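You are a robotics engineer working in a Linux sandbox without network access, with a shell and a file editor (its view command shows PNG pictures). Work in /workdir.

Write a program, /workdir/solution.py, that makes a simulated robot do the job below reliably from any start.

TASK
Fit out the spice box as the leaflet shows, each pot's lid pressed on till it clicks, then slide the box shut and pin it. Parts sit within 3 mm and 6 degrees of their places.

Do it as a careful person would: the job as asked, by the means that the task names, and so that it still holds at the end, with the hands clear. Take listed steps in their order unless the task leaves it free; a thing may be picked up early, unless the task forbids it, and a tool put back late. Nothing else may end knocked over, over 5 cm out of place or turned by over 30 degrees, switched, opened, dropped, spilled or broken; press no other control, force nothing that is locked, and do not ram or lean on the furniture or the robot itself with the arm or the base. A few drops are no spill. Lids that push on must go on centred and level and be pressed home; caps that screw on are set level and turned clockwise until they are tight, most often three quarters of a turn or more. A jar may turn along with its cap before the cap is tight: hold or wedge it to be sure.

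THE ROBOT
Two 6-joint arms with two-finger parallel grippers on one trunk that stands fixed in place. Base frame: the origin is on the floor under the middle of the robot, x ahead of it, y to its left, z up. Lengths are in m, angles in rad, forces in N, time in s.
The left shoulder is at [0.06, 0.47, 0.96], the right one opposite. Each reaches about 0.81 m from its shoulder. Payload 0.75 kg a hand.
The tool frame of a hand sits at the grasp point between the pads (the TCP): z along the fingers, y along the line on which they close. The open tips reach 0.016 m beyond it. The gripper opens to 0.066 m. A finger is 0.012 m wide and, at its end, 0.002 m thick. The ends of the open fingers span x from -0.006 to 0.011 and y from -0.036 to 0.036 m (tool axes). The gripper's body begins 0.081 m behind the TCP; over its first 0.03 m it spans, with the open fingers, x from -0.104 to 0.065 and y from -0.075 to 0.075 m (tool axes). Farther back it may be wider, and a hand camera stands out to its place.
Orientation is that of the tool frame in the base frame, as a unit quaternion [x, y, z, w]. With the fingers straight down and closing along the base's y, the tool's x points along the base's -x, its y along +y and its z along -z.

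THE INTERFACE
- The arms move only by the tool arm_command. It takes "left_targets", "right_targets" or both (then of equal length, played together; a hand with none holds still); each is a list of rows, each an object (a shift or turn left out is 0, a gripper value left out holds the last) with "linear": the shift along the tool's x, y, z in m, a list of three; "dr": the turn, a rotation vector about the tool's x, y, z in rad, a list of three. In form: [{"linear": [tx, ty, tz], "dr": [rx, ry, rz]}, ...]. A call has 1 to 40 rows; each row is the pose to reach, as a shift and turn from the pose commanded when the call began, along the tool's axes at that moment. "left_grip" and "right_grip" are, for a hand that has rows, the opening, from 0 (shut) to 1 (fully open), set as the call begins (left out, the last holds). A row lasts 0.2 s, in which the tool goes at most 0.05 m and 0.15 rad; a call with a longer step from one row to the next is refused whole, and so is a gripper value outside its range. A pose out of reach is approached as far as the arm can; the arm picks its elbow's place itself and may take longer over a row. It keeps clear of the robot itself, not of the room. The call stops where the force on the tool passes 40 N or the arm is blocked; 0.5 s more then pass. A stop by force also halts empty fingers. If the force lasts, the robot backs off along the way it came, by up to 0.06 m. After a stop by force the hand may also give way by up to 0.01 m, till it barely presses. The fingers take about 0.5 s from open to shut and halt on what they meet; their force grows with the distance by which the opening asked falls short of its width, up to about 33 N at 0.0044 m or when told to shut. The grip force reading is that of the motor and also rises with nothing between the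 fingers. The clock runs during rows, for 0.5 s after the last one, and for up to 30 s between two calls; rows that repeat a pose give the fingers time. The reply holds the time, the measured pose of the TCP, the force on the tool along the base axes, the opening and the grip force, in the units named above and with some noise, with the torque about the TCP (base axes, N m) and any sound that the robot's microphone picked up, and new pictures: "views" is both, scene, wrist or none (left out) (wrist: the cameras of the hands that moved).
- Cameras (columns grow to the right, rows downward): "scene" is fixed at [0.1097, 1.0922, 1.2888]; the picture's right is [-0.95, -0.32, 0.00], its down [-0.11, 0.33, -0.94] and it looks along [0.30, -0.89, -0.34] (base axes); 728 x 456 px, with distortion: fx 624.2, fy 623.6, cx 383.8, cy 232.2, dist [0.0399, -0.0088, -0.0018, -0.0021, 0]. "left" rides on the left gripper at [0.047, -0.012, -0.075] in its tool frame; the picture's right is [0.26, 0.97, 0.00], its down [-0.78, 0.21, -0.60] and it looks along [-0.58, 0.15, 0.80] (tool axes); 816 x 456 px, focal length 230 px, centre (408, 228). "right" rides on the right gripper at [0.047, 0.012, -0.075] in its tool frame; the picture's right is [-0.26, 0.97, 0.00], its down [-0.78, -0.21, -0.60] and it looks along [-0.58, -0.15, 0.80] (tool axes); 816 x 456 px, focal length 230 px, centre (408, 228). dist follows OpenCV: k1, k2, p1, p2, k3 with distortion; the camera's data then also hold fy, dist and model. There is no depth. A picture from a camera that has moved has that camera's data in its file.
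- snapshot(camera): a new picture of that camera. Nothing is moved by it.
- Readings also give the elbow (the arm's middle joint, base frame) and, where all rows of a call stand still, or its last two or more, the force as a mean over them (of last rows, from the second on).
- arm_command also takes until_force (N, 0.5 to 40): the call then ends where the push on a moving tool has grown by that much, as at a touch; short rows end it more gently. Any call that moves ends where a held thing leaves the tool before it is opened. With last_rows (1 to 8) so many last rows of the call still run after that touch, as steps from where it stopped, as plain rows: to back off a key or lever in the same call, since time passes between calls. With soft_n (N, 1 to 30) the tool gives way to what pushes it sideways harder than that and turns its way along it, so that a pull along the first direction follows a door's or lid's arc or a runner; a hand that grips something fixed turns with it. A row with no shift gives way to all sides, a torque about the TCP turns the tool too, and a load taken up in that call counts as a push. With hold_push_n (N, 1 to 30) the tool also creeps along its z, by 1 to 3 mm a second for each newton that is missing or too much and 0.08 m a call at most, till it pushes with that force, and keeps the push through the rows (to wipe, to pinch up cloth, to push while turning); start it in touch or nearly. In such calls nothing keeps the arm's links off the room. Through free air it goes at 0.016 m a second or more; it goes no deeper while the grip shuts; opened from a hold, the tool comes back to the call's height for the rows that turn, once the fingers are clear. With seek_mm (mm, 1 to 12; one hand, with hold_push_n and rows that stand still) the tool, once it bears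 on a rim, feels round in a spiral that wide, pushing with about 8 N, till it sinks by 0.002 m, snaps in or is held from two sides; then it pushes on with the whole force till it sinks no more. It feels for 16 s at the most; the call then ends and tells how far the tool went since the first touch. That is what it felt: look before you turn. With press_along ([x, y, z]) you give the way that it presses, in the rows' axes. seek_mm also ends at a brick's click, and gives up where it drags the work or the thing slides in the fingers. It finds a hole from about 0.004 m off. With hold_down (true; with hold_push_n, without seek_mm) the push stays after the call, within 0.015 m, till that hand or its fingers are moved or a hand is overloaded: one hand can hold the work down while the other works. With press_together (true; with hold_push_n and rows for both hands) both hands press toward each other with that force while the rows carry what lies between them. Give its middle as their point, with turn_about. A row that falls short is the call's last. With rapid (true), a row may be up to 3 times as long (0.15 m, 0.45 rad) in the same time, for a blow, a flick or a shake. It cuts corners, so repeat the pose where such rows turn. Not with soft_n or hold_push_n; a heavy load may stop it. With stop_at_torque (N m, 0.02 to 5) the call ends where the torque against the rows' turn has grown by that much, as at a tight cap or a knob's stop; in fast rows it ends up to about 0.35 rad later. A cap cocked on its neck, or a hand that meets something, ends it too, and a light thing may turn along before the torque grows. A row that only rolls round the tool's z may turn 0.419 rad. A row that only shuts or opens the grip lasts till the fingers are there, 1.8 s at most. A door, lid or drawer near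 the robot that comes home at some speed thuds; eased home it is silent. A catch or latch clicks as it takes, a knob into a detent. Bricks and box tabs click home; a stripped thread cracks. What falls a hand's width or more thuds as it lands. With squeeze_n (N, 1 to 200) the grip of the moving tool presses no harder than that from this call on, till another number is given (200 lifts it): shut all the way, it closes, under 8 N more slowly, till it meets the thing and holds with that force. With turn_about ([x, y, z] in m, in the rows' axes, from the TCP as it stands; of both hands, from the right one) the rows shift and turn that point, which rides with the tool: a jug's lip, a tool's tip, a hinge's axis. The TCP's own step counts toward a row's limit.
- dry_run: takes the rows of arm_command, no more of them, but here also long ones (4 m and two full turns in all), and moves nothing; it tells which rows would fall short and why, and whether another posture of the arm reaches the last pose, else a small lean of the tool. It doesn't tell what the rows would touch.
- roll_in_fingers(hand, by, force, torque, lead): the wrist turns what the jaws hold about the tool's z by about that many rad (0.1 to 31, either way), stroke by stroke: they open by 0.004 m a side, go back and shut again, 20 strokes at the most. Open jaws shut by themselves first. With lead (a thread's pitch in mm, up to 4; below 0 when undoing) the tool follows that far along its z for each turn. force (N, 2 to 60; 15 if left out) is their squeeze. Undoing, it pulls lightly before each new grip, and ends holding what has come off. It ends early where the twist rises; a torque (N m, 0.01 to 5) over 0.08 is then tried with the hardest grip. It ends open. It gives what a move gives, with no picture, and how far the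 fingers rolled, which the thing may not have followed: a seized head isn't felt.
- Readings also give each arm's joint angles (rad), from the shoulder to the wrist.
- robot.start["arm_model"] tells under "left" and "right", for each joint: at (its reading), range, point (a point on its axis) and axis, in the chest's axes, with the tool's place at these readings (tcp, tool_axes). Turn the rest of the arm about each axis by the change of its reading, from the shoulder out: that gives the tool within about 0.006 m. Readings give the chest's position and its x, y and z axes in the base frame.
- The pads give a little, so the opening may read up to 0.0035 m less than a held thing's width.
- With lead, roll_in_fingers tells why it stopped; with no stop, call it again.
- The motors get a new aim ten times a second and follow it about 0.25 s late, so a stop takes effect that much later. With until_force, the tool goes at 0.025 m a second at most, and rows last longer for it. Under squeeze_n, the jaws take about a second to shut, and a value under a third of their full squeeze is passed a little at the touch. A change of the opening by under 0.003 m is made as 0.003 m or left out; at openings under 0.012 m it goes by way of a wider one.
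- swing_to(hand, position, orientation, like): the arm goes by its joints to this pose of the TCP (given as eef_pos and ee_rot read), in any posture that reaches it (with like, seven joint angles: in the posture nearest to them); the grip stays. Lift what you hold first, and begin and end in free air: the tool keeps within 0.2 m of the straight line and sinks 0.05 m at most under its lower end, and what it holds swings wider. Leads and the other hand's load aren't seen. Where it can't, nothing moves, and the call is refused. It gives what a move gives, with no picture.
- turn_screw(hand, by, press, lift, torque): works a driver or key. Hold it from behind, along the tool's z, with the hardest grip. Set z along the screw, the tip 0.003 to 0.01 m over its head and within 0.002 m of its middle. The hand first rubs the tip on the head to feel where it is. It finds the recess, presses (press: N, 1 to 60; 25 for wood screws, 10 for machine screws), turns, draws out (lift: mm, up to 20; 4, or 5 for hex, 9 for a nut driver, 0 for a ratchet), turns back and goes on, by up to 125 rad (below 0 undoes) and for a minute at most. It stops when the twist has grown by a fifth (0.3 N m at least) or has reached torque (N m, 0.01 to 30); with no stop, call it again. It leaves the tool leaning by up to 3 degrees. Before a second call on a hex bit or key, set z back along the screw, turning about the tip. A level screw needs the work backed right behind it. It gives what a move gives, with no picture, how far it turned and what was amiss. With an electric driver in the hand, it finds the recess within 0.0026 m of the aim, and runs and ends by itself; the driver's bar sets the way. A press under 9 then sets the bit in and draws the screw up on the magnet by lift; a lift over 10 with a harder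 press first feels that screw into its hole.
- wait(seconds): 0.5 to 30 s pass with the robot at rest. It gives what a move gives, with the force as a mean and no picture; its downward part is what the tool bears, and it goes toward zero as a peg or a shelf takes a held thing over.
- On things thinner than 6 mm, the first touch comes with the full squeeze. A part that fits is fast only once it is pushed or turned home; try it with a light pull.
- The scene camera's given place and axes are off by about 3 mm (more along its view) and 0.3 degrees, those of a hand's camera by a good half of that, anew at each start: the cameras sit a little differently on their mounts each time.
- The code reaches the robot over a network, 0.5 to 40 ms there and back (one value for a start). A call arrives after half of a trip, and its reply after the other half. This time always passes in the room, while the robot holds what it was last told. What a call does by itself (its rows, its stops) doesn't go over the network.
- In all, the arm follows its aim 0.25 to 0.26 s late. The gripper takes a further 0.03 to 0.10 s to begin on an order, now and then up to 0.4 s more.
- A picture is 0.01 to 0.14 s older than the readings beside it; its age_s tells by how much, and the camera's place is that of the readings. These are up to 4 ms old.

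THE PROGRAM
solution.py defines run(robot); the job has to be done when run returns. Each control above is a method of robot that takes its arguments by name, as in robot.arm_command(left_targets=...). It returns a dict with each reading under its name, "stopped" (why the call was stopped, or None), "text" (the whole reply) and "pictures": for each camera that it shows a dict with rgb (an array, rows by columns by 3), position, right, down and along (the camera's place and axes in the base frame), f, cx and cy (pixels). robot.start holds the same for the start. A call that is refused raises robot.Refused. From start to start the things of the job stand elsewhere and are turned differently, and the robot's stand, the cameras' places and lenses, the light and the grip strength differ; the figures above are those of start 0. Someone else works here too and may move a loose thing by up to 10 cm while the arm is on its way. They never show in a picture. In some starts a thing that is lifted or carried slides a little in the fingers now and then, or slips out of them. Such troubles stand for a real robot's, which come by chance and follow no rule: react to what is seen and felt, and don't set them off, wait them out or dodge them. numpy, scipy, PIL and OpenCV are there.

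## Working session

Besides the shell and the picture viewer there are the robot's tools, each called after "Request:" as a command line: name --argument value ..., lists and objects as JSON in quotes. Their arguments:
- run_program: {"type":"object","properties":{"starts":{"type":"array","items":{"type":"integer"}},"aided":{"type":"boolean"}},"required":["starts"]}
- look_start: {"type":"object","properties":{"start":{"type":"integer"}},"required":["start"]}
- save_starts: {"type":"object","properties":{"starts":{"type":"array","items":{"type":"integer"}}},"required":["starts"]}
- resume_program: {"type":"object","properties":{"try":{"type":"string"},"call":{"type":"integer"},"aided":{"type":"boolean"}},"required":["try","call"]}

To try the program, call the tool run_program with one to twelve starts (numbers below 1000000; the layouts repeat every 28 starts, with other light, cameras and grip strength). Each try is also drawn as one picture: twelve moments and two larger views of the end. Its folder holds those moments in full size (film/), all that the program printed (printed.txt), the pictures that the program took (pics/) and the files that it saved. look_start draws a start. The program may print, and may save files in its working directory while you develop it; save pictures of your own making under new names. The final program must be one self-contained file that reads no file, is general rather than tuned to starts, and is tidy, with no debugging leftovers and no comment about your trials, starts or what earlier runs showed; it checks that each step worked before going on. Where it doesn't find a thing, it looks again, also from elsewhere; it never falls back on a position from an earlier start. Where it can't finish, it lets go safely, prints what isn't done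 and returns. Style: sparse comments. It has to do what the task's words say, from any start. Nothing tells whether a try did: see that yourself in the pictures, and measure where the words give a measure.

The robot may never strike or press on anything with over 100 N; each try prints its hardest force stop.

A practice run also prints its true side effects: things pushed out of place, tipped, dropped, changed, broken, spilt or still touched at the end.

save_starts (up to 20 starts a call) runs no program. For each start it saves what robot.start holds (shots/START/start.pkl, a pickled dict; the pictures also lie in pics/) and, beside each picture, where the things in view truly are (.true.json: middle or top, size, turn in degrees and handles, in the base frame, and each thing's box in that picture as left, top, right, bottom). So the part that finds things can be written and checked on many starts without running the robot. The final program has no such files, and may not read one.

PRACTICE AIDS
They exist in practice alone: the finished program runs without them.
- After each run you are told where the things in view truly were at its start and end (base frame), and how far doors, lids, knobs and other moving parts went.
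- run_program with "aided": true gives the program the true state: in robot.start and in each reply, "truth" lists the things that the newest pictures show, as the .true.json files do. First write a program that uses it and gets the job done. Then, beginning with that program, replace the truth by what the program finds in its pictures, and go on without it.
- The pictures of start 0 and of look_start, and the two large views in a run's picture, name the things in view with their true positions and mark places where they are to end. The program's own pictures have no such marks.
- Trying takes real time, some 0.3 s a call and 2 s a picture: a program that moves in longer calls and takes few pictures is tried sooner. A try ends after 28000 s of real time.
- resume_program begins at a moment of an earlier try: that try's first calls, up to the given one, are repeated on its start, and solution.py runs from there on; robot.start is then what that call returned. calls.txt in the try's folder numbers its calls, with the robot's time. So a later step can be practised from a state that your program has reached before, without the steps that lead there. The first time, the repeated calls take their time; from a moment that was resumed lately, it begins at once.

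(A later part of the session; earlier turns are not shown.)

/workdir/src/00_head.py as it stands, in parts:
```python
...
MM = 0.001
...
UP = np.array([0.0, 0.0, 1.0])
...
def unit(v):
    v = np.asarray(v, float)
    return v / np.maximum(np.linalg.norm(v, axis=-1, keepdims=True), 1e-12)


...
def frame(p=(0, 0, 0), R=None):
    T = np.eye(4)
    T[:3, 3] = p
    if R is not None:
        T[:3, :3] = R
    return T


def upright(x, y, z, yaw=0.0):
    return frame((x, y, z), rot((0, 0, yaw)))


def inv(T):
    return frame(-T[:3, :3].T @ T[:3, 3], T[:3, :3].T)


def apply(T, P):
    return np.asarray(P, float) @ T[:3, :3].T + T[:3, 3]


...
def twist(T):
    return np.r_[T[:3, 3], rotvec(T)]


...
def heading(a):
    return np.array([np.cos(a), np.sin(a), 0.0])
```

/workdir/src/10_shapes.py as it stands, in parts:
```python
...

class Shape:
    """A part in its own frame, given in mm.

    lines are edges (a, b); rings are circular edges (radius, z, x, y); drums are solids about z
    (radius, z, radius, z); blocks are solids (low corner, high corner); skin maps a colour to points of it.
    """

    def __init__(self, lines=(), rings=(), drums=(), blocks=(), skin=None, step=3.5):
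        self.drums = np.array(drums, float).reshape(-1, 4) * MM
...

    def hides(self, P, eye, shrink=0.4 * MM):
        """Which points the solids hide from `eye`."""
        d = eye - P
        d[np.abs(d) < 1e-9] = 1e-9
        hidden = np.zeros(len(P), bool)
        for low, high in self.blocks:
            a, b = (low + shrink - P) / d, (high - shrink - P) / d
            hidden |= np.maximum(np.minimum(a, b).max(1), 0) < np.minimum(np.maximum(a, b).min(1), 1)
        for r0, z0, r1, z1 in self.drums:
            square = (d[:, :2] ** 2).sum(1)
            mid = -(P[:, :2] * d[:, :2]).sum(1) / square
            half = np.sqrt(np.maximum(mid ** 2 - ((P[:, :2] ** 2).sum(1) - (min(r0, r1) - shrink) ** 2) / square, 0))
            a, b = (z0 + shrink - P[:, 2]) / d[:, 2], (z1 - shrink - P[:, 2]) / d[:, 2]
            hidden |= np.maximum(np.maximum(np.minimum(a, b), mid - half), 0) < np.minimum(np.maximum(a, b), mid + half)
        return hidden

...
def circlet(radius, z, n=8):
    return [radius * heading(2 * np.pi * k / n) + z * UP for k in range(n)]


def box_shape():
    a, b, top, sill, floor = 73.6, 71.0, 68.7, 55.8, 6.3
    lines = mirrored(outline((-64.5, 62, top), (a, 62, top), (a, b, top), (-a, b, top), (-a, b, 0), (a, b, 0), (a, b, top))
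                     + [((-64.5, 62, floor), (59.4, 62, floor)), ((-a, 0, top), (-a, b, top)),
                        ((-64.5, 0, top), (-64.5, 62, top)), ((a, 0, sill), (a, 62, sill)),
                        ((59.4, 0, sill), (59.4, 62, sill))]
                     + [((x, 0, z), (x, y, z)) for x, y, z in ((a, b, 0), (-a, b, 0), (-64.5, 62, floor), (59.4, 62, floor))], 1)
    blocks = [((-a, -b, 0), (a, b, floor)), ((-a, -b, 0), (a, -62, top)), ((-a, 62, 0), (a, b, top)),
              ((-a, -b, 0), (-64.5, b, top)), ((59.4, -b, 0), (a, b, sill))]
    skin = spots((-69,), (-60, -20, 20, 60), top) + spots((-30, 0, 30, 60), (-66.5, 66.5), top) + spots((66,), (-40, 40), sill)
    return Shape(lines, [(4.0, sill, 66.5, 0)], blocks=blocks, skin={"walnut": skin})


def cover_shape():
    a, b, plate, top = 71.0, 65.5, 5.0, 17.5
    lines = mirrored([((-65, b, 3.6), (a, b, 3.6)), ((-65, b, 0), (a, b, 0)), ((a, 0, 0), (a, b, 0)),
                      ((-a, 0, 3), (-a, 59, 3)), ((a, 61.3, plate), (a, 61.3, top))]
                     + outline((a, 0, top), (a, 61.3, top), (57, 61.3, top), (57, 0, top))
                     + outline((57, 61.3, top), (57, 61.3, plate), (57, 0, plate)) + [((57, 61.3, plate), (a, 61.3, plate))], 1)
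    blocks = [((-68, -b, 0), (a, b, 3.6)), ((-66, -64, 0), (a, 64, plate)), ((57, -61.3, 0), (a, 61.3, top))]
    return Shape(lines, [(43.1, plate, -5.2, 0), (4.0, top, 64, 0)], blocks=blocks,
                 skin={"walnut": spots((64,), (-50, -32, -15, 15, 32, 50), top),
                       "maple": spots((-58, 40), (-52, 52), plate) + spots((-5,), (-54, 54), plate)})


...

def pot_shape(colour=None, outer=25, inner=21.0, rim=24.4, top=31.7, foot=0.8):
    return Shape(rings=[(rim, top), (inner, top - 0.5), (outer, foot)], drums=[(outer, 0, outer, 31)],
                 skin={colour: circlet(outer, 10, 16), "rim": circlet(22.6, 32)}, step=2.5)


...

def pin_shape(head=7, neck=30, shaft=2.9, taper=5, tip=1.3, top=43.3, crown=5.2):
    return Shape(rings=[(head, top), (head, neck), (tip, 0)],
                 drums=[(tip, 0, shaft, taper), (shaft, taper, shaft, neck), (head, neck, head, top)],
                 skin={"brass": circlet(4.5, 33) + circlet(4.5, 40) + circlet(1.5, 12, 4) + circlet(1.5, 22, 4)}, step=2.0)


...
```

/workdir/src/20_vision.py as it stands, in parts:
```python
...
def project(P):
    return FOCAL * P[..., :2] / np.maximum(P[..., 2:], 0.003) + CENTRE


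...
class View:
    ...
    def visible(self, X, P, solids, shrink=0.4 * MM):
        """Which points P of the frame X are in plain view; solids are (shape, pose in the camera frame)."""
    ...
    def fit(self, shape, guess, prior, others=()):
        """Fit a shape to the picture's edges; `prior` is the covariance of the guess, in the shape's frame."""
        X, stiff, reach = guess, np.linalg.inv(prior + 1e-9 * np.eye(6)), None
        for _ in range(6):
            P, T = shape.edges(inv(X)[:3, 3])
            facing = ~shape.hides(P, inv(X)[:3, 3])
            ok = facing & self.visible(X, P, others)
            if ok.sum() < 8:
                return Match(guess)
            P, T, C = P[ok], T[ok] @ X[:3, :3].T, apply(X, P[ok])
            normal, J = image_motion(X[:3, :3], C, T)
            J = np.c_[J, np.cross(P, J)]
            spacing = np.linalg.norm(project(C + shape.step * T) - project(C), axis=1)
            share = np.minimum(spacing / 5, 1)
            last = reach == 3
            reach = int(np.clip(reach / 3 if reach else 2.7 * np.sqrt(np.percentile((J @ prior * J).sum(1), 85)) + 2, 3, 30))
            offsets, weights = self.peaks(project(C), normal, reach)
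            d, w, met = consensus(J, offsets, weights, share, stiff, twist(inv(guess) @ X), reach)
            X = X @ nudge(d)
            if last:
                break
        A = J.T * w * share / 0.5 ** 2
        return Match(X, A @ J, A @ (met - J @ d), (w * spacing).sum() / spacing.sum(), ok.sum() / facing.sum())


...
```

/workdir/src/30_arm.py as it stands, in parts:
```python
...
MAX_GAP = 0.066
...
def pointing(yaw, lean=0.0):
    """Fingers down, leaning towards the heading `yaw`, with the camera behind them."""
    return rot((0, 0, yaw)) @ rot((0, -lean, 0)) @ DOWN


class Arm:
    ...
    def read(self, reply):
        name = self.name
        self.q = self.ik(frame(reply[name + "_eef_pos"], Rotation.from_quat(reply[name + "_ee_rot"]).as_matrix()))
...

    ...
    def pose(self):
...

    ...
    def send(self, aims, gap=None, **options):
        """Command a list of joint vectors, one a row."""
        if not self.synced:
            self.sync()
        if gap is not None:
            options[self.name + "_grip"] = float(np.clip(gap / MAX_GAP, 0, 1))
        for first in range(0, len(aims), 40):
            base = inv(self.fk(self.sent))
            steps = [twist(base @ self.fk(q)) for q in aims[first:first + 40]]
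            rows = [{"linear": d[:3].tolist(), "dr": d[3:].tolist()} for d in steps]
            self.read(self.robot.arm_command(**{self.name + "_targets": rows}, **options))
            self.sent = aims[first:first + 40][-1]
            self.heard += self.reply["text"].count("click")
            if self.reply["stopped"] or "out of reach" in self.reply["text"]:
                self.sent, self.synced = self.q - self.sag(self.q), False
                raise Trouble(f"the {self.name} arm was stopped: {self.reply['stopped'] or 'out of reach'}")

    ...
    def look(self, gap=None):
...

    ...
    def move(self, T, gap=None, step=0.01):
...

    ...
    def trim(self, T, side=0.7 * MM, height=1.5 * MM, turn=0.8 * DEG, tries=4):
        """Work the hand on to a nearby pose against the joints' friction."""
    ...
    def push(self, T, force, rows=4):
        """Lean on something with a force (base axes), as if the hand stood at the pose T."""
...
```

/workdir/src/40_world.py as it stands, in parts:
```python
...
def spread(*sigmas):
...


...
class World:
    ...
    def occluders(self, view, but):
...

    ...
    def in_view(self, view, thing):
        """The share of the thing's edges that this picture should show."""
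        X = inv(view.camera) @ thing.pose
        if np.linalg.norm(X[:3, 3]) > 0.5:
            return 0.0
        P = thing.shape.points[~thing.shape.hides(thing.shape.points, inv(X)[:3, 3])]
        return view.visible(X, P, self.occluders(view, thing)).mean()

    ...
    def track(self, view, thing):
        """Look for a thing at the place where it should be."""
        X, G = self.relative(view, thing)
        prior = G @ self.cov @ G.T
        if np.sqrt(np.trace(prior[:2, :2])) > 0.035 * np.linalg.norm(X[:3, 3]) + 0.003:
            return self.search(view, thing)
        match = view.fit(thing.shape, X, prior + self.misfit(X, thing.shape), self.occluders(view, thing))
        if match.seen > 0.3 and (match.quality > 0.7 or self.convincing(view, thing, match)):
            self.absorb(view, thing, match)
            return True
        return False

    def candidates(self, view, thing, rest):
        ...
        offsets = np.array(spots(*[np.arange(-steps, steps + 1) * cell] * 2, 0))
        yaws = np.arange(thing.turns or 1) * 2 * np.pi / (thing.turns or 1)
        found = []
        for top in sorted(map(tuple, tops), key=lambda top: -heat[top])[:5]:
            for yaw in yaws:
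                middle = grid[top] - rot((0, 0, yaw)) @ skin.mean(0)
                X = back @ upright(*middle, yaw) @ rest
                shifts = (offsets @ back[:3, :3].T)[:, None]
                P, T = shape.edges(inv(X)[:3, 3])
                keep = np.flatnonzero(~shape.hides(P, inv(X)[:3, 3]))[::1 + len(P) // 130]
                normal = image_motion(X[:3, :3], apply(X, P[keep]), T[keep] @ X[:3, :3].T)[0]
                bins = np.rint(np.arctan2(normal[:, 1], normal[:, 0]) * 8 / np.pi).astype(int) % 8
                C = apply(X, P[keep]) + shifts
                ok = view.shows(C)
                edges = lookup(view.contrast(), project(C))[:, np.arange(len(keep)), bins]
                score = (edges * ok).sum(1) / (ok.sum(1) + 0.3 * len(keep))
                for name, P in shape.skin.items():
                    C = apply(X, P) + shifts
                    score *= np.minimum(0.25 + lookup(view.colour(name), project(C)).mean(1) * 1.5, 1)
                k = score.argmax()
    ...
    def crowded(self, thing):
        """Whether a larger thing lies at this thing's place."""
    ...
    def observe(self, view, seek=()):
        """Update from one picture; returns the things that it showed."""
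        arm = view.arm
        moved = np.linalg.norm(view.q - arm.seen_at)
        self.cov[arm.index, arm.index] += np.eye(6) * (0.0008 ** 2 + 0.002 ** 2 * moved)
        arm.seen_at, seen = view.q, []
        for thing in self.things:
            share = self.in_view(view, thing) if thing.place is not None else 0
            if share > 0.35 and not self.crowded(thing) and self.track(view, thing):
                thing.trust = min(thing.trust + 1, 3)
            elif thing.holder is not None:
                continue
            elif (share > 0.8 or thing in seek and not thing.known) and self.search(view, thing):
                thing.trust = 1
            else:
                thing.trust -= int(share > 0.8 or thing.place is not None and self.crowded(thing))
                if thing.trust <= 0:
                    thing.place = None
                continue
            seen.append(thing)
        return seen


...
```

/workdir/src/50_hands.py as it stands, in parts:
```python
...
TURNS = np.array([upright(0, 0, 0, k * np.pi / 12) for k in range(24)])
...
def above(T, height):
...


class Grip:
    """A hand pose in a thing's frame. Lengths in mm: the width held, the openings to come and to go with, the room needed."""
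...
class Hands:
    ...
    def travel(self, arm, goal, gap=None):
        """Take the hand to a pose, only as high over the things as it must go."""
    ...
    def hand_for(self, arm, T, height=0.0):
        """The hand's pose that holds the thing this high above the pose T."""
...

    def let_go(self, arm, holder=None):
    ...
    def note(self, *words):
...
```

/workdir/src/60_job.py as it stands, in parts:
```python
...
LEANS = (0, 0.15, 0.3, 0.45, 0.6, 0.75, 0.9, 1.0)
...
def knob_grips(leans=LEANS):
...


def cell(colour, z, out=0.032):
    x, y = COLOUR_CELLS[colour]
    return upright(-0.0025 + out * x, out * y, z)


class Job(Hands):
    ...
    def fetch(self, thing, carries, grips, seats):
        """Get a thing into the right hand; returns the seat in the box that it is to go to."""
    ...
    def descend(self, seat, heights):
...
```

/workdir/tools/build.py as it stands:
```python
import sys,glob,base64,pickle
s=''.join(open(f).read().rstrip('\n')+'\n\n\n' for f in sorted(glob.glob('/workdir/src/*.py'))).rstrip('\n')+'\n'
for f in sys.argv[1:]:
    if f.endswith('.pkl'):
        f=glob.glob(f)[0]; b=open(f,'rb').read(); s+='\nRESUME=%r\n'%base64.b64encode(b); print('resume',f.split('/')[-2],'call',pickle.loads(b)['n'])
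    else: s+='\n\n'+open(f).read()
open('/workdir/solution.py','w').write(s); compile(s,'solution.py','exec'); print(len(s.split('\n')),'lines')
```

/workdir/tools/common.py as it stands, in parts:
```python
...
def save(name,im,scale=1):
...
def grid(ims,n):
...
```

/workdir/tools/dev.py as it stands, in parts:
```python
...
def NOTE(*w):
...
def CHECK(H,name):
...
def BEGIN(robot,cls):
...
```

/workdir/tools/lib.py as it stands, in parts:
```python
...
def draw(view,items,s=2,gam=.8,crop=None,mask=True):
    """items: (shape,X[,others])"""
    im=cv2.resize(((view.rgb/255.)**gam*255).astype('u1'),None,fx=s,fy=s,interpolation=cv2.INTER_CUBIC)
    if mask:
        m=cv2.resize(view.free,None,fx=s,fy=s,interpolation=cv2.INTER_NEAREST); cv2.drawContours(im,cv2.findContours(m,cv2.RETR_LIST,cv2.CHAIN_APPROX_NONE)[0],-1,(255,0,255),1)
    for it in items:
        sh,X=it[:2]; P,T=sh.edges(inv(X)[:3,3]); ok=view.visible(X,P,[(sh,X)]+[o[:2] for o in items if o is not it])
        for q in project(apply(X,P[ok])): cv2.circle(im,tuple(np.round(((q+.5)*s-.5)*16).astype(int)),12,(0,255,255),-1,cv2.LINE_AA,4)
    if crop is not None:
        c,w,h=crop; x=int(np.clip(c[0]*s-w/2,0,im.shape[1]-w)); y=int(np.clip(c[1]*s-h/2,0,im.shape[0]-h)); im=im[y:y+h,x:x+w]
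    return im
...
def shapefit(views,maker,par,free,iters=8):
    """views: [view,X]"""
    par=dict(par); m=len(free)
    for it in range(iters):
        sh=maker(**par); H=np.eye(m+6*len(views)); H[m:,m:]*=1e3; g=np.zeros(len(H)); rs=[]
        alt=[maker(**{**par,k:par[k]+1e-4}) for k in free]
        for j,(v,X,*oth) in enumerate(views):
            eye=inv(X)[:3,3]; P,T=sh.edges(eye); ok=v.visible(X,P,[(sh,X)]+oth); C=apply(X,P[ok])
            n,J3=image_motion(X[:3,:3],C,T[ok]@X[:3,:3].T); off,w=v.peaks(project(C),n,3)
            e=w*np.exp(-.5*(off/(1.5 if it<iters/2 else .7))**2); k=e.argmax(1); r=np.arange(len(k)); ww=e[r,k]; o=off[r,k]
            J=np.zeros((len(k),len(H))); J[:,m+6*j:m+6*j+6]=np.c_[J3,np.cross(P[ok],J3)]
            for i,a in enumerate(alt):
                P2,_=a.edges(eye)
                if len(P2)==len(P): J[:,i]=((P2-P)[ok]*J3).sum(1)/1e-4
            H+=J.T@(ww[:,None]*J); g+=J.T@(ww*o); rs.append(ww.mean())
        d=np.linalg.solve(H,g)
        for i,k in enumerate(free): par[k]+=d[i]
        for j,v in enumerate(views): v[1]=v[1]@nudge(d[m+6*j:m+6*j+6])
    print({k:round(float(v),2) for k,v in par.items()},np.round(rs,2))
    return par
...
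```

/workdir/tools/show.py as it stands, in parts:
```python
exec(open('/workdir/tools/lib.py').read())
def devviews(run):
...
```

View /workdir/v/a.png

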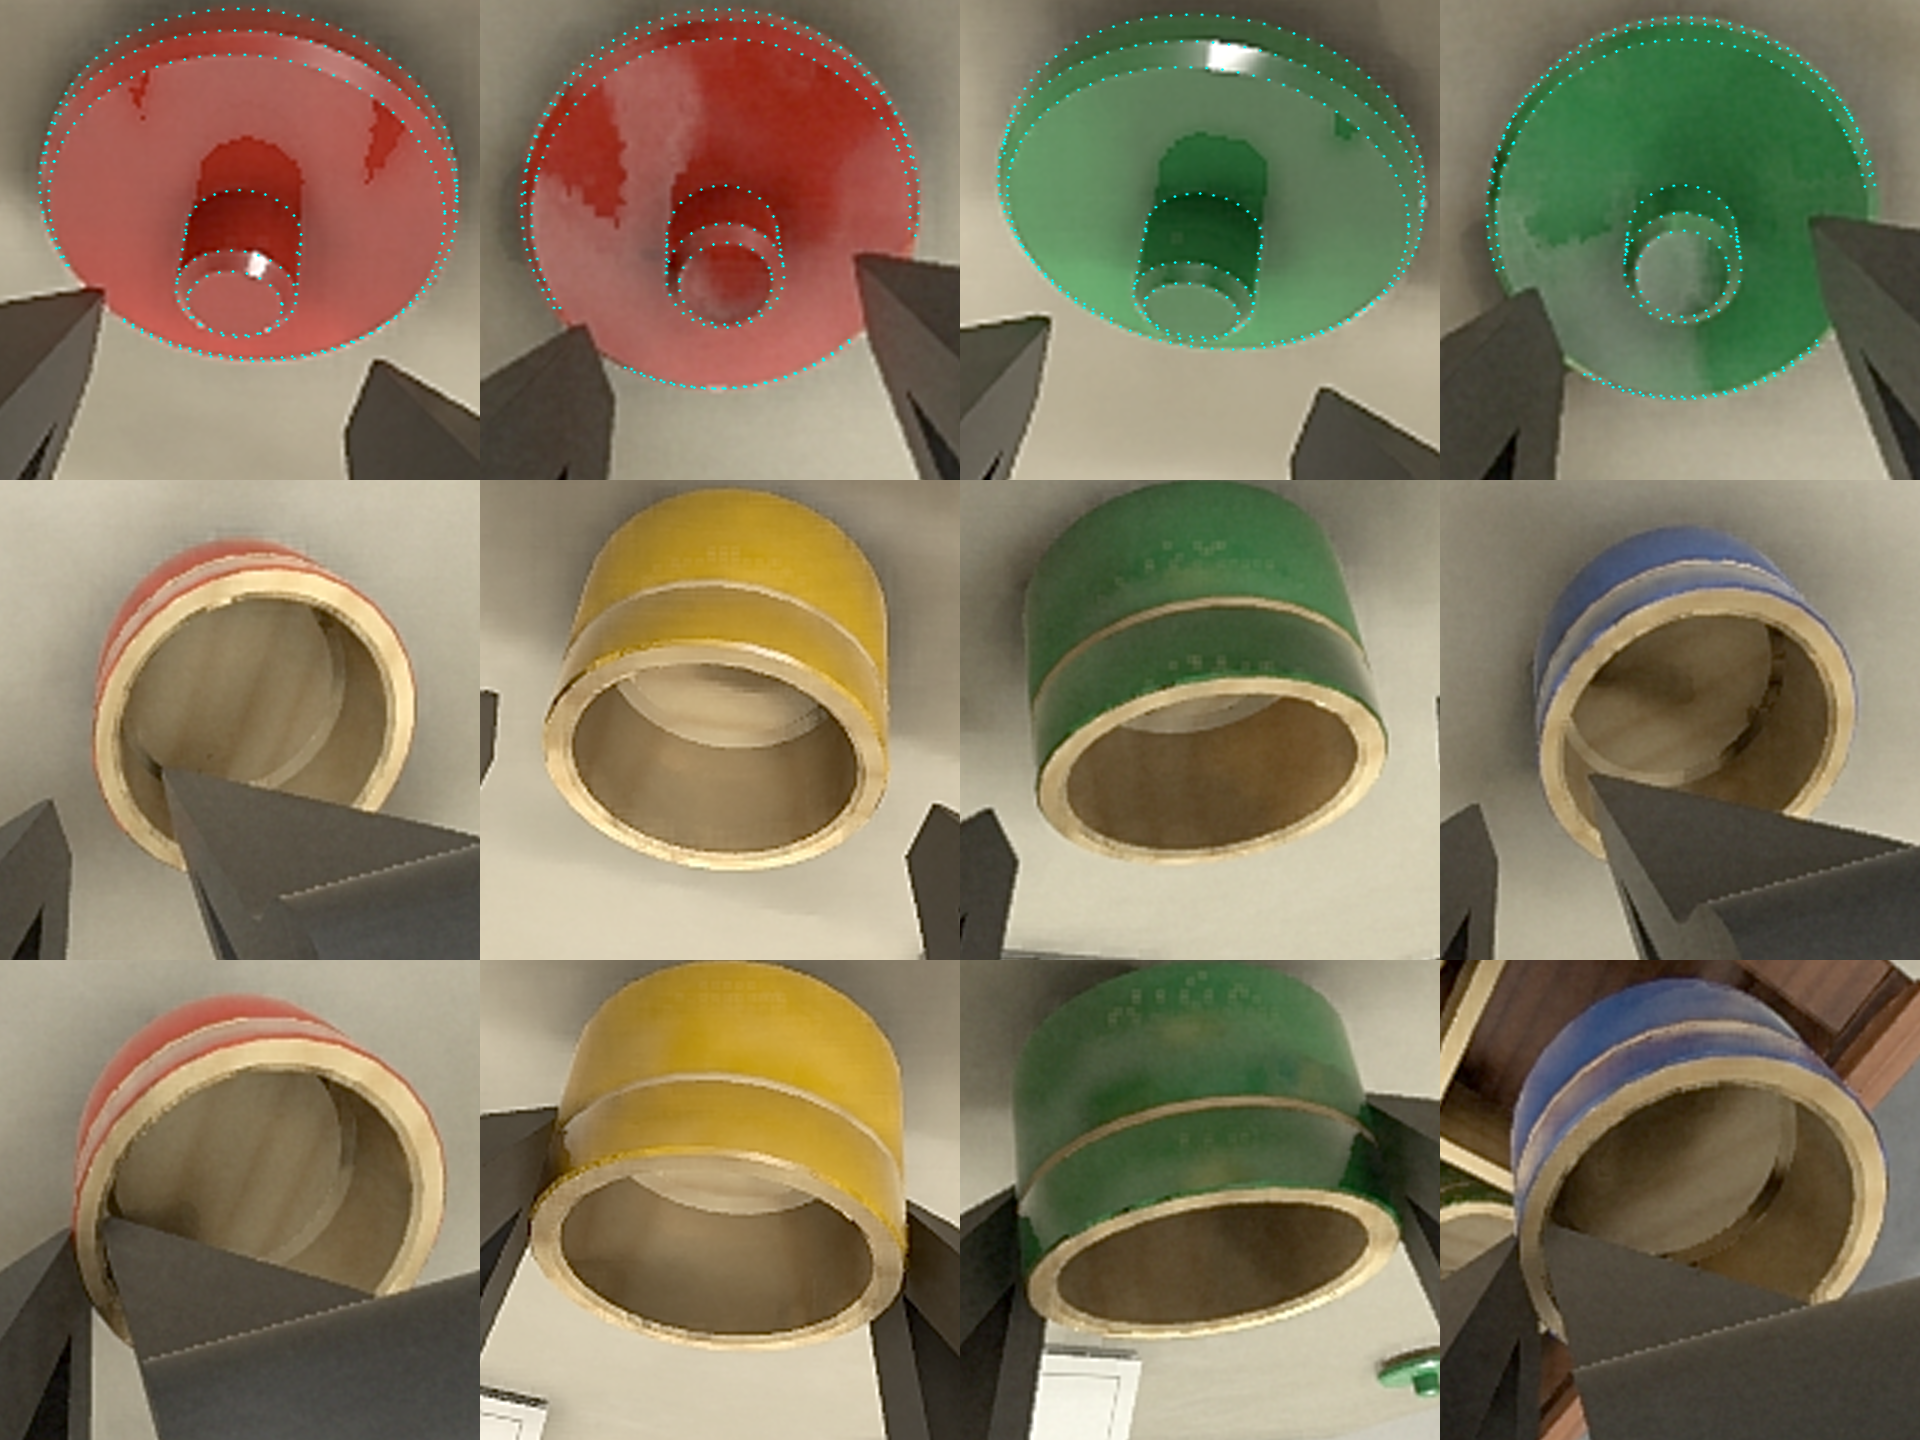

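```bash
cd /workdir && export OMP_NUM_THREADS=1 OPENBLAS_NUM_THREADS=1 && python3 - <<'E'
p='src/10_shapes.py'; s=open(p).read()
old=s[s.index("class Shape:"):s.index("    def hides(")]
new='''NEAR, BOTH, FAR = 1, 0, -1


class Shape:
    """A part in its own frame, given in mm.

    lines are edges (a, b); rings are circular edges (radius, z, the side that shows, x); faint ones need not show.
    drums are solids about z (radius, z, radius, z); blocks are solids (low corner, high corner).
    skin maps a colour to points that have it.
    """

    def __init__(self, lines=(), rings=(), faint=(), drums=(), blocks=(), skin=None, step=3.5):
        self.drums = np.array(drums, float).reshape(-1, 4) * MM
        self.blocks = np.array(blocks, float).reshape(-1, 2, 3) * MM
        self.skin = {colour: np.array(points, float) * MM for colour, points in (skin or {}).items()}
        self.step = step * MM
        parts = [self.along(np.array(a) * MM, np.array(b) * MM) for a, b in lines]
        for k, (radius, z, side, *x) in enumerate([*rings, *faint]):
            a = np.linspace(0, 2 * np.pi, max(12, int(2 * np.pi * radius / step)), endpoint=False)
            out = np.c_[np.cos(a), np.sin(a), 0 * a]
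            parts.append(((radius * out + (sum(x), 0, z)) * MM, np.cross(UP, out), side * out, np.full(len(a), k < len(rings))))
        self.points, self.tangents, self.facing, self.sure = (np.concatenate(column) for column in zip(*parts))
        self.low, self.high = self.points.min(0), self.points.max(0)
        self.middle = (self.low + self.high) / 2
        self.radius = np.hypot(*self.points[:, :2].T).max()

    def along(self, a, b):
        n = max(1, int(np.linalg.norm(b - a) / self.step))
        return a + np.outer((np.arange(n) + 0.5) / n, b - a), np.tile(unit(b - a), (n, 1)), np.zeros((n, 3)), np.ones(n, bool)

    def edges(self, eye):
        """The edge points that face `eye`, the outline of the drums included; their tangents; which are sure to show."""
        parts = [(self.points, self.tangents, self.facing, self.sure)]
        far, towards = np.hypot(*eye[:2]), np.arctan2(eye[1], eye[0])
        for r0, z0, r1, z1 in self.drums:
            r = r0 + (r1 - r0) * (eye[2] - z0) / (z1 - z0)
            if abs(r) < 0.9 * far:
                for side in (-1, 1):
                    out = heading(towards + side * np.arccos(r / far))
                    parts.append(self.along(r0 * out + z0 * UP, r1 * out + z1 * UP))
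        P, T, facing, sure = (np.concatenate(column) for column in zip(*parts))
        keep = ((facing * (eye - P)).sum(1) >= 0) & ~self.hides(P, eye)
        return P[keep], T[keep], sure[keep]

'''
s=s.replace(old,new)
s=s.replace("[(4.0, sill, 66.5, 0)]","[(4.0, sill, BOTH, 66.5)]").replace("[(43.1, plate, -5.2, 0), (4.0, top, 64, 0)]","[(43.1, plate, BOTH, -5.2), (4.0, top, BOTH, 64)]")
old=s[s.index("def pot_shape"):s.index("def pin_shape")]
new='''def pot_shape(colour=None, rim=24.2, lip=22, inner=21.0, low=31, foot=0.8, g0=22, g1=23.2):
    return Shape(rings=[(rim, 32, BOTH), (lip, 32, NEAR), (inner, low, FAR), (25, foot, BOTH)], faint=[(25, g0, NEAR), (25, g1, NEAR)],
                 drums=[(25, 0, 25, 31)], skin={colour: circlet(25, 10, 16), "rim": circlet(22.8, 32)}, step=2.5)


def lid_shape(colour):
    return Shape(rings=[(25, 6, BOTH), (25, 9.5, FAR)], faint=[(23.5, 11, NEAR), (7, 11, NEAR), (7, 20.5, BOTH), (5.5, 22, BOTH)],
                 drums=[(25, 6, 25, 9.5), (7, 11, 7, 20.5)], skin={colour: circlet(19, 11) + circlet(12, 11, 4) + [(0, 0, 22)]}, step=2.5)


'''
s=s.replace(old,new).replace("rings=[(head, top), (head, neck), (tip, 0)]","rings=[(head, top, BOTH), (head, neck, BOTH), (tip, 0, BOTH)]")
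open(p,'w').write(s)
p='src/20_vision.py'; s=open(p).read()
s=s.replace('''            P, T = shape.edges(inv(X)[:3, 3])
            facing = ~shape.hides(P, inv(X)[:3, 3])
            ok = facing & self.visible(X, P, others)
            if ok.sum() < 8:''','''            P, T, sure = shape.edges(inv(X)[:3, 3])
            ok = self.visible(X, P, others)
            if (ok & sure).sum() < 8:''')
s=s.replace("(w * spacing).sum() / spacing.sum(), ok.sum() / facing.sum())","np.average(w, weights=spacing * sure[ok]), ok[sure].mean())")
open(p,'w').write(s)
p='src/40_world.py'; s=open(p).read()
s=s.replace('''        P = thing.shape.points[~thing.shape.hides(thing.shape.points, inv(X)[:3, 3])]
        return view.visible(X, P, self.occluders(view, thing)).mean()''','''        P, _, sure = thing.shape.edges(inv(X)[:3, 3])
        return view.visible(X, P[sure], self.occluders(view, thing)).mean()''')
s=s.replace('''                P, T = shape.edges(inv(X)[:3, 3])
                keep = np.flatnonzero(~shape.hides(P, inv(X)[:3, 3]))[::1 + len(P) // 130]''','''                P, T, sure = shape.edges(inv(X)[:3, 3])
                keep = np.flatnonzero(sure)[::1 + sure.sum() // 80]''')
open(p,'w').write(s)
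p='tools/lib.py'; s=open(p).read()
s=s.replace("P,T=sh.edges(inv(X)[:3,3])","P,T,_=sh.edges(inv(X)[:3,3])")
s=s.replace("P,T=sh.edges(eye); ok","P,T,_=sh.edges(eye); ok").replace("P2,_=a.edges(eye)","P2,_,_=a.edges(eye)")
open(p,'w').write(s)
E
cat > /tmp/pot.py <<'E'
exec(open('/workdir/tools/show.py').read().split("if __name__")[0])
st,L,V,th=devviews('012_start30')
par=dict(rim=24.2, lip=22, inner=21.0, low=31, foot=0.8, g0=22, g1=23.2); views=[]
K=[(1,'red'),(9,'yellow'),(21,'green'),(33,'blue'),(2,'red'),(10,'yellow'),(22,'green'),(35,'blue'),(8,'yellow'),(20,'green')]
for k,n in K:
    v=V[k]; X=v.d['X'][n+' pot']; m=v.fit(pot_shape(),X,spread(.002,.002,.002,.01,.01,.001)); views.append([v,m.X]); print(k,m.quality,twist(inv(X)@m.X)*1000)
par=shapefit(views,pot_shape,par,list(par))
ims=[draw(v,[(pot_shape(**par),X)],4,.7,crop=(project(apply(X,(0,0,.02))),620,620),mask=False) for v,X in views[:6]]
save('a',grid(ims,3))
E
python3 /tmp/pot.py
```

```text
1 0.712954274184936 [ -0.22  -0.23   0.7    1.44 -16.09  -0.  ]
9 0.6215030884226259 [  0.21  -0.07  -0.07   5.91 -29.92   0.02]
21 0.6458150367686797 [  0.59   0.13   0.07  -9.57 -10.5   -0.  ]
33 0.6658250254549164 [ -0.33  -0.05   0.59   2.61 -16.68  -0.01]
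2 0.6825415845445711 [-0.17 -0.08  0.46  2.01 -6.43  0.  ]
10 0.7252949392269501 [ -0.1   -0.02   0.46   1.12 -11.02  -0.  ]
22 0.7180387307846405 [ -0.02   0.02   0.32  -0.52 -15.88  -0.  ]
35 0.6863598050203847 [ -0.1   -0.03   0.34   2.81 -10.13  -0.  ]
8 0.6473761494832424 [  0.28  -0.01  -0.18   8.1  -29.92  -0.  ]
20 0.5335376867931536 [-1.61  0.59  1.02  0.15 -3.54 -0.  ]
{'rim': 24.21, 'lip': 20.91, 'inner': 20.77, 'low': 30.88, 'foot': 2.05, 'g0': 22.26, 'g1': 22.28} [0.83 0.82 0.71 0.83 0.72 0.76 0.81 0.86 0.85 0.73]
```

View /workdir/v/a.png

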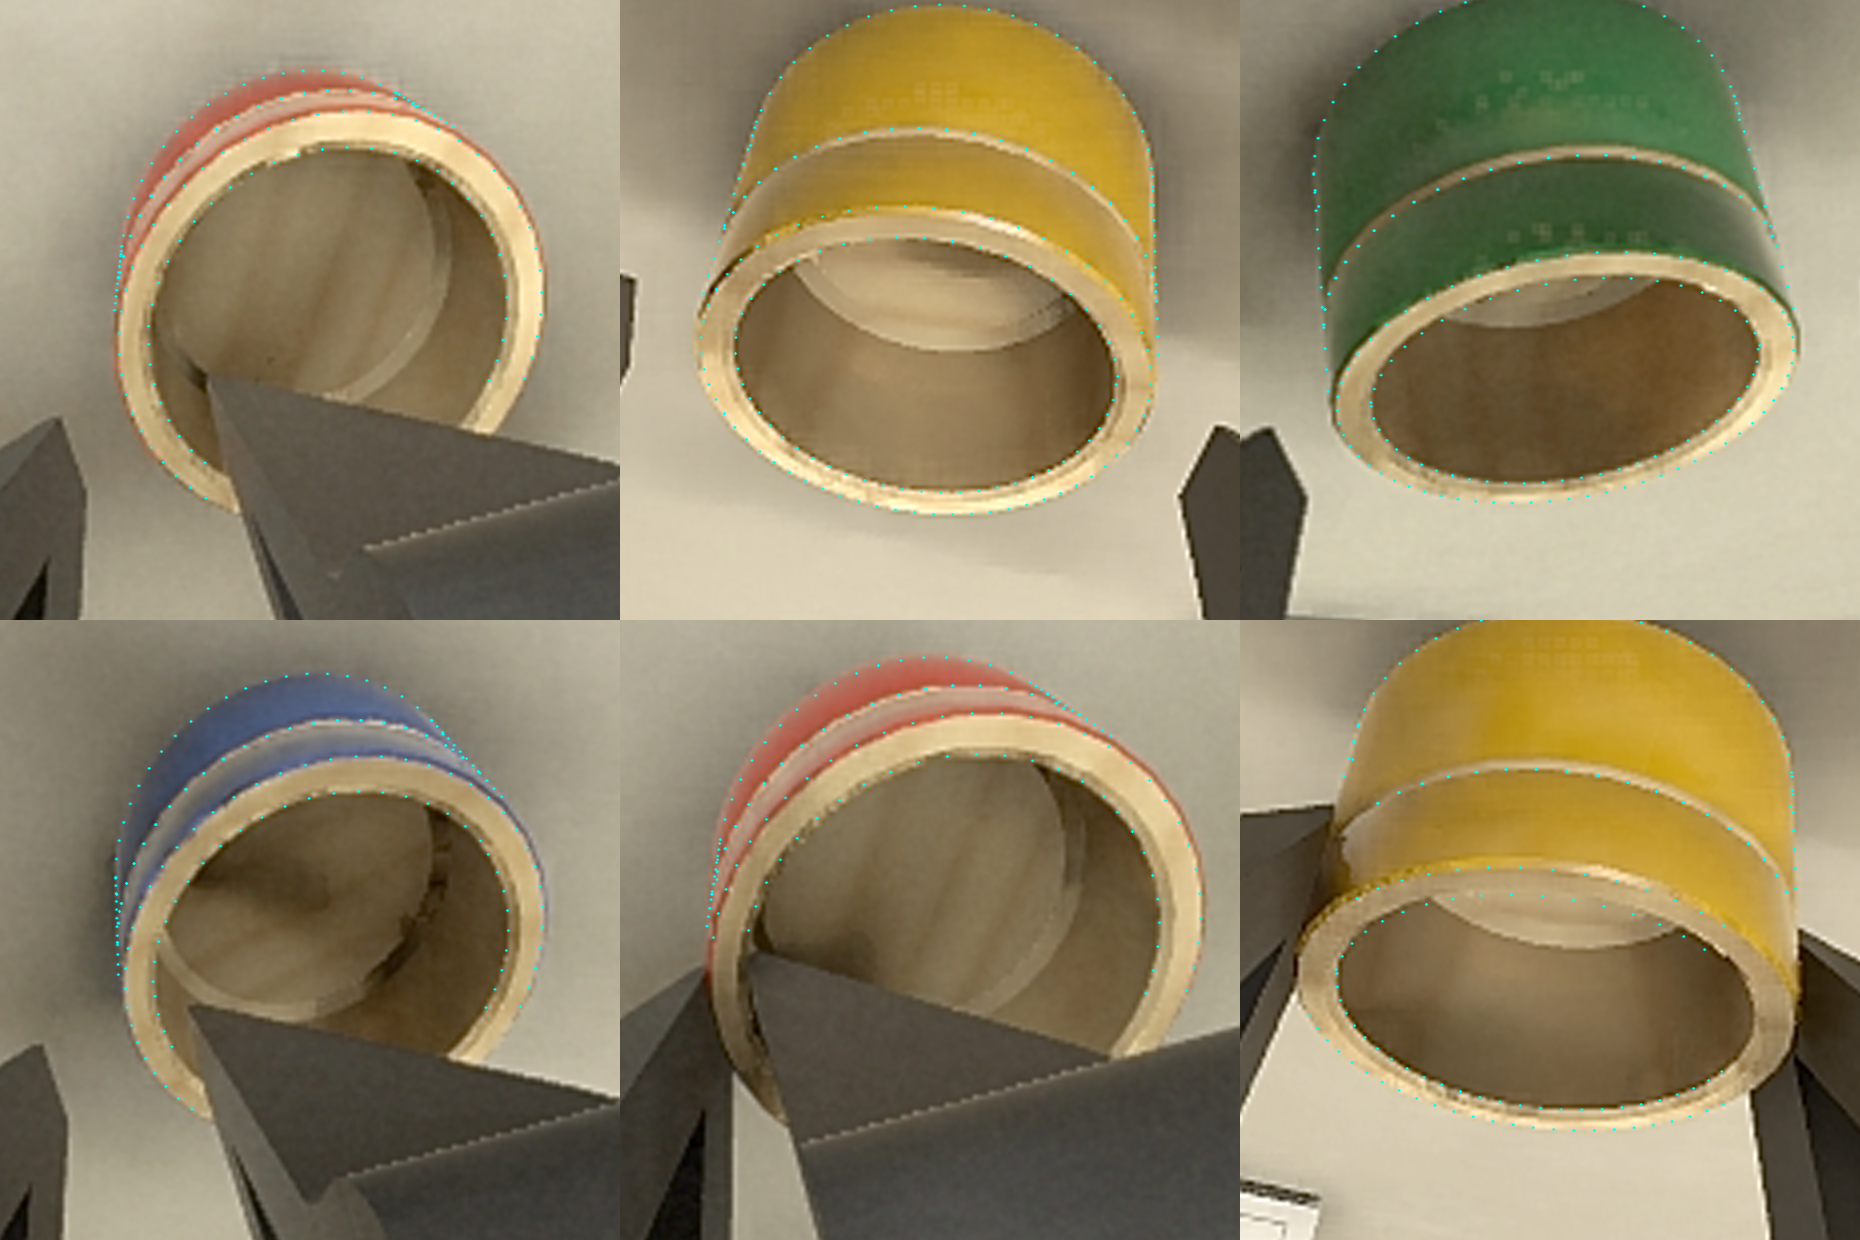

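```bash
cd /workdir && export OMP_NUM_THREADS=1 OPENBLAS_NUM_THREADS=1 && python3 - <<'E'
p='src/10_shapes.py'; s=open(p).read()
old=s[s.index("def pot_shape"):s.index("def lid_shape")]
new='''def pot_shape(colour):
    return Shape(rings=[(24.2, 32, BOTH), (20.8, 31.8, NEAR), (20.8, 31, FAR), (25, 2, BOTH)], faint=[(25, 21, NEAR), (25, 22.3, NEAR)],
                 drums=[(25, 0, 25, 31)], skin={colour: circlet(25, 10, 16), "rim": circlet(22.8, 32)}, step=2.5)


'''
s=s.replace(old,new); open(p,'w').write(s)
p='src/30_arm.py'; s=open(p).read()
s=s.replace('''self.heard += self.reply["text"].count("click")''','''self.heard += sum(self.reply["text"].count(sound) for sound in ("click", "snap"))''')
open(p,'w').write(s)
p='src/40_world.py'; s=open(p).read()
s=s.replace("if share > 0.35 and not self.crowded(thing)","if share > 0.15 and not self.crowded(thing)").replace("if match.seen > 0.3 and (","if match.seen > 0.12 and (")
open(p,'w').write(s)
p='src/60_job.py'; s=open(p).read()
s=s.replace('''def cell(''','''def bar_grips(leans=LEANS[:4]):
    return [Grip((64, 0, 10 + 4 * lean), side * np.pi / 2, lean, 14, 30, 24, 0.2 * (side < 0)) for side in (-1, 1) for lean in leans]


def cell(''')
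s+='''
    def press_lid(self, colour):
        arm, box, pot, lid = self.right, self.things["box"], self.things[f"{colour} pot"], self.things[f"{colour} pot lid"]
        seat = self.fetch(lid, knob_grips(), knob_grips(LEANS[:2]), upright(*pot.local[:2, 3], 0.0323) @ TURNS)
        heard = arm.heard
        self.descend(seat, (0.055, 0.03, 0.01, 0.002))
        for force in (8, 14, 20, 26):
            arm.push(self.hand_for(arm, box.pose @ seat), -force * UP)
            if arm.heard > heard:
                break
        arm.push(self.hand_for(arm, box.pose @ seat), 0 * UP)
        self.look(arm)
        self.note("rel", twist(inv(box.pose @ seat) @ arm.held.pose) * 1000)
        self.let_go(arm, box)
'''
open(p,'w').write(s)
E
cat > exp.py <<'E'
@tapped
def run(robot):
    H=BEGIN(robot,Job); T=H.things; w=H.world; R=H.right; rack=T['rack']; box=T['box']
    for c in ('yellow','blue'): H.press_lid(c)
    H.look(R); CHECK(H,'lids')
    cv=T['sliding lid']
    seat=H.fetch(cv,bar_grips(),bar_grips(LEANS[:1]),np.array([upright(.152,0,.0585)]))
    CHECK(H,'held')
    R.move(above(R.pose,.01)); H.look(R);  R.move(above(R.pose,.02)); H.look(R)
    H.travel(R,H.hand_for(R,box.pose@upright(.16,0,.0585)))
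    for x,z in ((.152,.0585),(.149,.0585),(.14,.058),(.125,.0574),(.09,.0574),(.05,.0574),(.015,.0574),(.0025,.0574),(-.002,.0574)):
        v=H.look(R); NOTE('rel',twist(inv(box.pose)@cv.pose)*1000,box in v.seen,box.place*1000,R.reply['right_force'])
        G=H.hand_for(R,box.pose@upright(x,0,z)); R.move(G,step=.007)
        if x>.145: R.trim(G,height=MM,turn=.006)
    v=H.look(R); NOTE('rel',twist(inv(box.pose)@cv.pose)*1000,box in v.seen,box.place*1000,R.reply['right_force'])
    H.let_go(R,box); H.look(R); CHECK(H,'shut')
    H.travel(R,frame((.44,-.22,.9),pointing(0))); H.look(R,gap=MAX_GAP)
E
python3 tools/build.py tools/dev.py exp.py 'runs/013_start30/ck_green.pkl'
```

```text
resume 013_start30 call 397
1336 lines
```

Request:
resume_program --try "013_start30" --call 397 --aided true

```text
start 30: the program ran to its end; ended at 962 s after 159 calls; force stops 0; side effects: none; picture: runs/014_start30/film.png
truly, at the start (base frame, m): spice box middle [0.458, -0.243, 0.774], turned -88.0 degrees; slotted divider middle [0.585, -0.3, 0.765], turned -90.0 degrees; slotted divider middle [0.625, -0.3, 0.765], turned -90.0 degrees; red spice pot middle [0.447, -0.059, 0.756], turned 107.0 degrees; yellow spice pot middle [0.481, 0.109, 0.756], turned -74.0 degrees; green spice pot middle [0.537, 0.002, 0.756], turned 176.0 degrees; blue spice pot middle [0.4, 0.053, 0.756], turned 136.0 degrees; sliding lid middle [0.481, -0.443, 0.749], turned 84.0 degrees; locking pin middle [0.619, -0.178, 0.747], turned 140.0 degrees; red pot lid middle [0.57, 0.222, 0.751], turned 155.0 degrees; yellow pot lid middle [0.429, 0.264, 0.751], turned -41.0 degrees; green pot lid middle [0.699, 0.26, 0.751], turned -56.0 degrees; blue pot lid middle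 [0.553, 0.309, 0.751], turned 88.0 degrees
truly, at the end (base frame, m): spice box middle [0.46, -0.241, 0.774], turned -88.0 degrees; sliding lid middle [0.461, -0.243, 0.806], turned -88.0 degrees; locking pin middle [0.619, -0.178, 0.747], turned 140.0 degrees; blue pot lid middle [0.428, -0.272, 0.783], turned 45.0 degrees; leaflet middle [0.778, -0.13, 0.873], turned -96.0 degrees
```

```bash
cd /workdir && export OMP_NUM_THREADS=1 OPENBLAS_NUM_THREADS=1 && sed -E "s/\['[^]]*\] //" runs/014_start30/notes.txt | cut -c1-170; python3 tools/show.py 014_start30 -14 -12 -10 -7 -3 -1 -f
```

```text
[397 v-1] plan yellow pot lid inf None
[397 v-1] bring yellow pot lid left 2.108022156816104 0.45 [  390.    -80.    740.      0.      0.  -1047.2]
[401 v0] take yellow pot lid [0.  0.1 0.  0.  0.  0. ]
[407 v1] take yellow pot lid [0.  0.1 0.  0.  0.  0. ]
[410 v1] err [ 0.2 -0.7  0.8  3.  -1.   0.6]
[411 v1] gap 0.0125 [ 0.3  0.   0.8 12.8 -1.2  4.7]
[413 v2] feel yellow pot lid q 0.78 0.78 seen 0.59 [ 0.2  0.1 -0.3  0.9 -6.8 -0.5]
[415 v3] feel yellow pot lid q 0.81 0.81 seen 0.61 [ 0.4  0.2 -0.4  1.7 -6.8 -1. ]
[419 v3] plan yellow pot lid 0.38606641127545394 0.15
[423 v4] take yellow pot lid [-2.1  1.2  0.   0.   0.   0. ]
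[429 v5] take yellow pot lid [-2.   1.3  0.   0.   0.   0. ]
[434 v5] err [ 0.3 -1.  -1.1  0.3 -0.8  1.3]
[435 v5] gap 0.0124 [-0.2 -1.2 -1.9 -2.8 -4.   0.9]
[437 v6] feel yellow pot lid q 0.77 0.78 seen 0.61 [  0.7  -0.3   0.5 -11.2  13.1   1.6]
[439 v7] feel yellow pot lid q 0.88 0.88 seen 0.61 [  1.1  -0.3  -0.4 -17.7   2.3   2.6]
[439 v7] rel [-1.7 -0.4 53.6  7.9 -5.3 -1. ] True
[444 v8] feel yellow pot lid q 0.87 0.88 seen 0.61 [  1.1  -0.3  -0.4 -14.1   3.    2.1]
[444 v8] rel [-0.8  0.4 27.5 -4.   7.9  3.7] True
[446 v9] feel yellow pot lid q 0.84 0.83 seen 0.61 [  1.1  -0.4  -0.5 -22.9   4.1   3.4]
[446 v9] rel [ 0.2  0.8  9.2 12.8  4.9  3.3] True
[448 v10] feel yellow pot lid q 0.72 0.72 seen 0.61 [  1.1  -0.4  -0.5 -21.6   4.5   3.2]
[448 v10] rel [ 1.4  0.1  1.4 -1.4  3.7  1. ]
[449 v10]    >> None ['heard: snap']
[451 v11] feel yellow pot lid q 0.73 0.73 seen 0.61 [  1.1  -0.2  -1.  -19.3  14.9   2.9]
[451 v11] rel [ 1.5  0.2  0.5 -2.3  6.  -2.6]
[453 v11] plan blue pot lid inf None
[453 v11] bring blue pot lid left 2.1747132061800554 0.45 [  390.    -80.    740.      0.      0.  -1047.2]
[456 v12] take blue pot lid [ 0.1 -0.1  0.   0.   0.   0. ]
[459 v13] take blue pot lid [ 0.1 -0.1  0.   0.   0.   0. ]
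[464 v13] err [-1.3  0.5 -0.7 12.1  3.   5.8]
[465 v13] gap 0.0124 [-2.1  0.2 -1.4 17.8  5.5  1.1]
[467 v14] feel blue pot lid q 0.88 0.88 seen 0.65 [  0.2  -0.1  -0.1 -15.3  -9.1   7.8]
[469 v15] feel blue pot lid q 0.86 0.86 seen 0.65 [  0.2  -0.1  -0.  -12.8  -8.2   6.6]
[473 v15] plan blue pot lid 0.4582249761193815 0.15
[477 v16] take blue pot lid [-1.9  1.6  0.   0.   0.   0. ]
[483 v17] take blue pot lid [-1.8  1.9  0.   0.   0.   0. ]
[488 v17] err [-0.  -0.8 -0.5 -3.3 -0.6 -3.9]
[489 v17] gap 0.0125 [-0.3 -0.1 -0.9  1.7  3.4 -5.3]
[491 v18] feel blue pot lid q 0.78 0.78 seen 0.58 [ -0.5  -0.4   0.3 -18.1   7.6   2.7]
[493 v19] feel blue pot lid q 0.88 0.88 seen 0.58 [ -0.3  -0.3  -0.1 -20.3   8.7   3.1]
[493 v19] rel [-0.6  0.8 54.8  0.  -0.3  6.5] True
[497 v20] feel blue pot lid q 0.79 0.80 seen 0.59 [ -0.1  -0.3  -0.7 -18.5  -1.9   2.8]
[497 v20] rel [ 0.1  0.2 27.5 -2.5 -9.7 -4.4] True
[502 v21] feel blue pot lid q 0.57 0.58 seen 0.59 [  0.   -0.4  -0.6 -25.8  -3.5   3.9]
[502 v21] rel [-0.2  0.1  7.5  8.2  0.7  5.6] True
[504 v22] feel blue pot lid q 0.60 0.60 seen 0.59 [ -0.2  -0.3  -0.2 -23.4  -6.1   3.6]
[504 v22] rel [ 0.6  1.1  1.1 -4.  -4.9  2.3]
[505 v22]    >> None ['heard: snap']
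[507 v23] feel blue pot lid q 0.61 0.57 seen 0.60 [ -0.5  -0.1   0.7 -28.8 -24.1   4.6]
[507 v23] rel [  1.5   1.9  -1.4   9.1 -15.9  -1.5]
[510 v24] CHECK lids
[510 v24] plan sliding lid 0.9418493431805937 0.0
[513 v25] take sliding lid [ 0.   0.   0.   0.   0.  -0.1]
[519 v26] take sliding lid [-0.   0.   0.   0.   0.  -0.2]
[522 v26] err [ 0.   0.6 -0.2  2.   0.4 -0.1]
[523 v26] gap 0.0134 [ 0.2  0.6 -0.3 -2.2 -1.2 -2.1]
[523 v26] CHECK held
[525 v27] feel sliding lid q 0.82 0.82 seen 0.45 [ -0.1  -0.4   1.5 -13.5  -1.2   3.7]
[527 v28] feel sliding lid q 0.83 0.84 seen 0.45 [ -0.1  -0.3   1.5 -12.9  -1.7   4.3]
[530 v29] feel sliding lid q 0.84 0.84 seen 0.45 [ -0.2  -0.4   1.6 -14.1  -1.3   3.3]
[530 v29] rel [159.7  -0.3  57.3  -1.9   2.   -1.2] False [  457.1  -243.8 -1538. ] [2.3, 0.2, 3.2]
[535 v30] feel sliding lid q 0.86 0.86 seen 0.45 [ -0.2  -0.3   1.4 -11.4  -0.    3.4]
[535 v30] rel [152.2   0.   59.5   0.5   1.3  -2.5] True [  457.1  -243.8 -1538. ] [7.9, 2.5, -4.7]
[537 v31] feel sliding lid q 0.85 0.85 seen 0.44 [ -0.1  -0.3   1.5 -11.9  -0.1   3.6]
[537 v31] rel [148.9   0.5  59.4   7.3   1.5  -2.9] False [  457.1  -243.8 -1537.9] [7.4, -0.9, -2.4]
[539 v32] feel sliding lid q 0.85 0.86 seen 0.43 [ -0.1  -0.3   1.2 -15.9  -1.1   1.1]
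[539 v32] rel [140.7  -0.5  56.9  -4.6   6.   -3.2] False [  457.1  -243.8 -1537.9] [-8.9, -1.5, 0.9]
[541 v33] feel sliding lid q 0.81 0.82 seen 0.43 [ -0.1  -0.2   0.7 -12.1  -3.8  -0.1]
[541 v33] rel [123.8   1.1  57.1   3.1   2.   -1.4] False [  457.1  -243.8 -1537.9] [-6.7, -2.0, 0.0]
[543 v34] feel sliding lid q 0.85 0.85 seen 0.43 [ -0.   -0.2   0.4 -13.5  -0.8  -1.7]
[543 v34] rel [90.2  0.6 56.5 -0.3  0.8 -3.7] False [  457.1  -243.8 -1537.9] [-8.7, -3.7, 1.2]
[545 v35] feel sliding lid q 0.82 0.79 seen 0.43 [ -0.1  -0.3   0.7 -19.7  -2.2  -2.5]
[545 v35] rel [49.4  0.  56.4  0.6  4.3 -2.4] False [  457.1  -243.8 -1537.9] [-9.3, -3.6, 1.0]
[547 v36] feel sliding lid q 0.83 0.80 seen 0.43 [ -0.1  -0.5   1.5 -27.1   2.   -1.2]
[547 v36] rel [15.5  0.1 56.1 -5.9  7.4 -1.1] False [  457.1  -243.8 -1537.9] [-9.1, -4.0, 0.6]
[549 v37] feel sliding lid q 0.85 0.85 seen 0.42 [ 0.1 -0.1 -0.1 -9.6 -4.2 -2.9]
[549 v37] rel [  4.2   1.1  56.6   1.3 -14.4  -1. ] False [  457.1  -243.8 -1537.9] [-7.5, -4.7, 1.0]
[551 v38] feel sliding lid q 0.74 0.74 seen 0.42 [ 0.1  0.1 -0.4  1.4 -1.6 -3.9]
[551 v38] rel [  1.6   1.9  56.9  -2.7 -13.3  -4. ] False [  457.1  -243.8 -1537.9] [-10.4, -6.6, 1.1]
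[554 v39] CHECK shut
[556 v40] real 196 s
```

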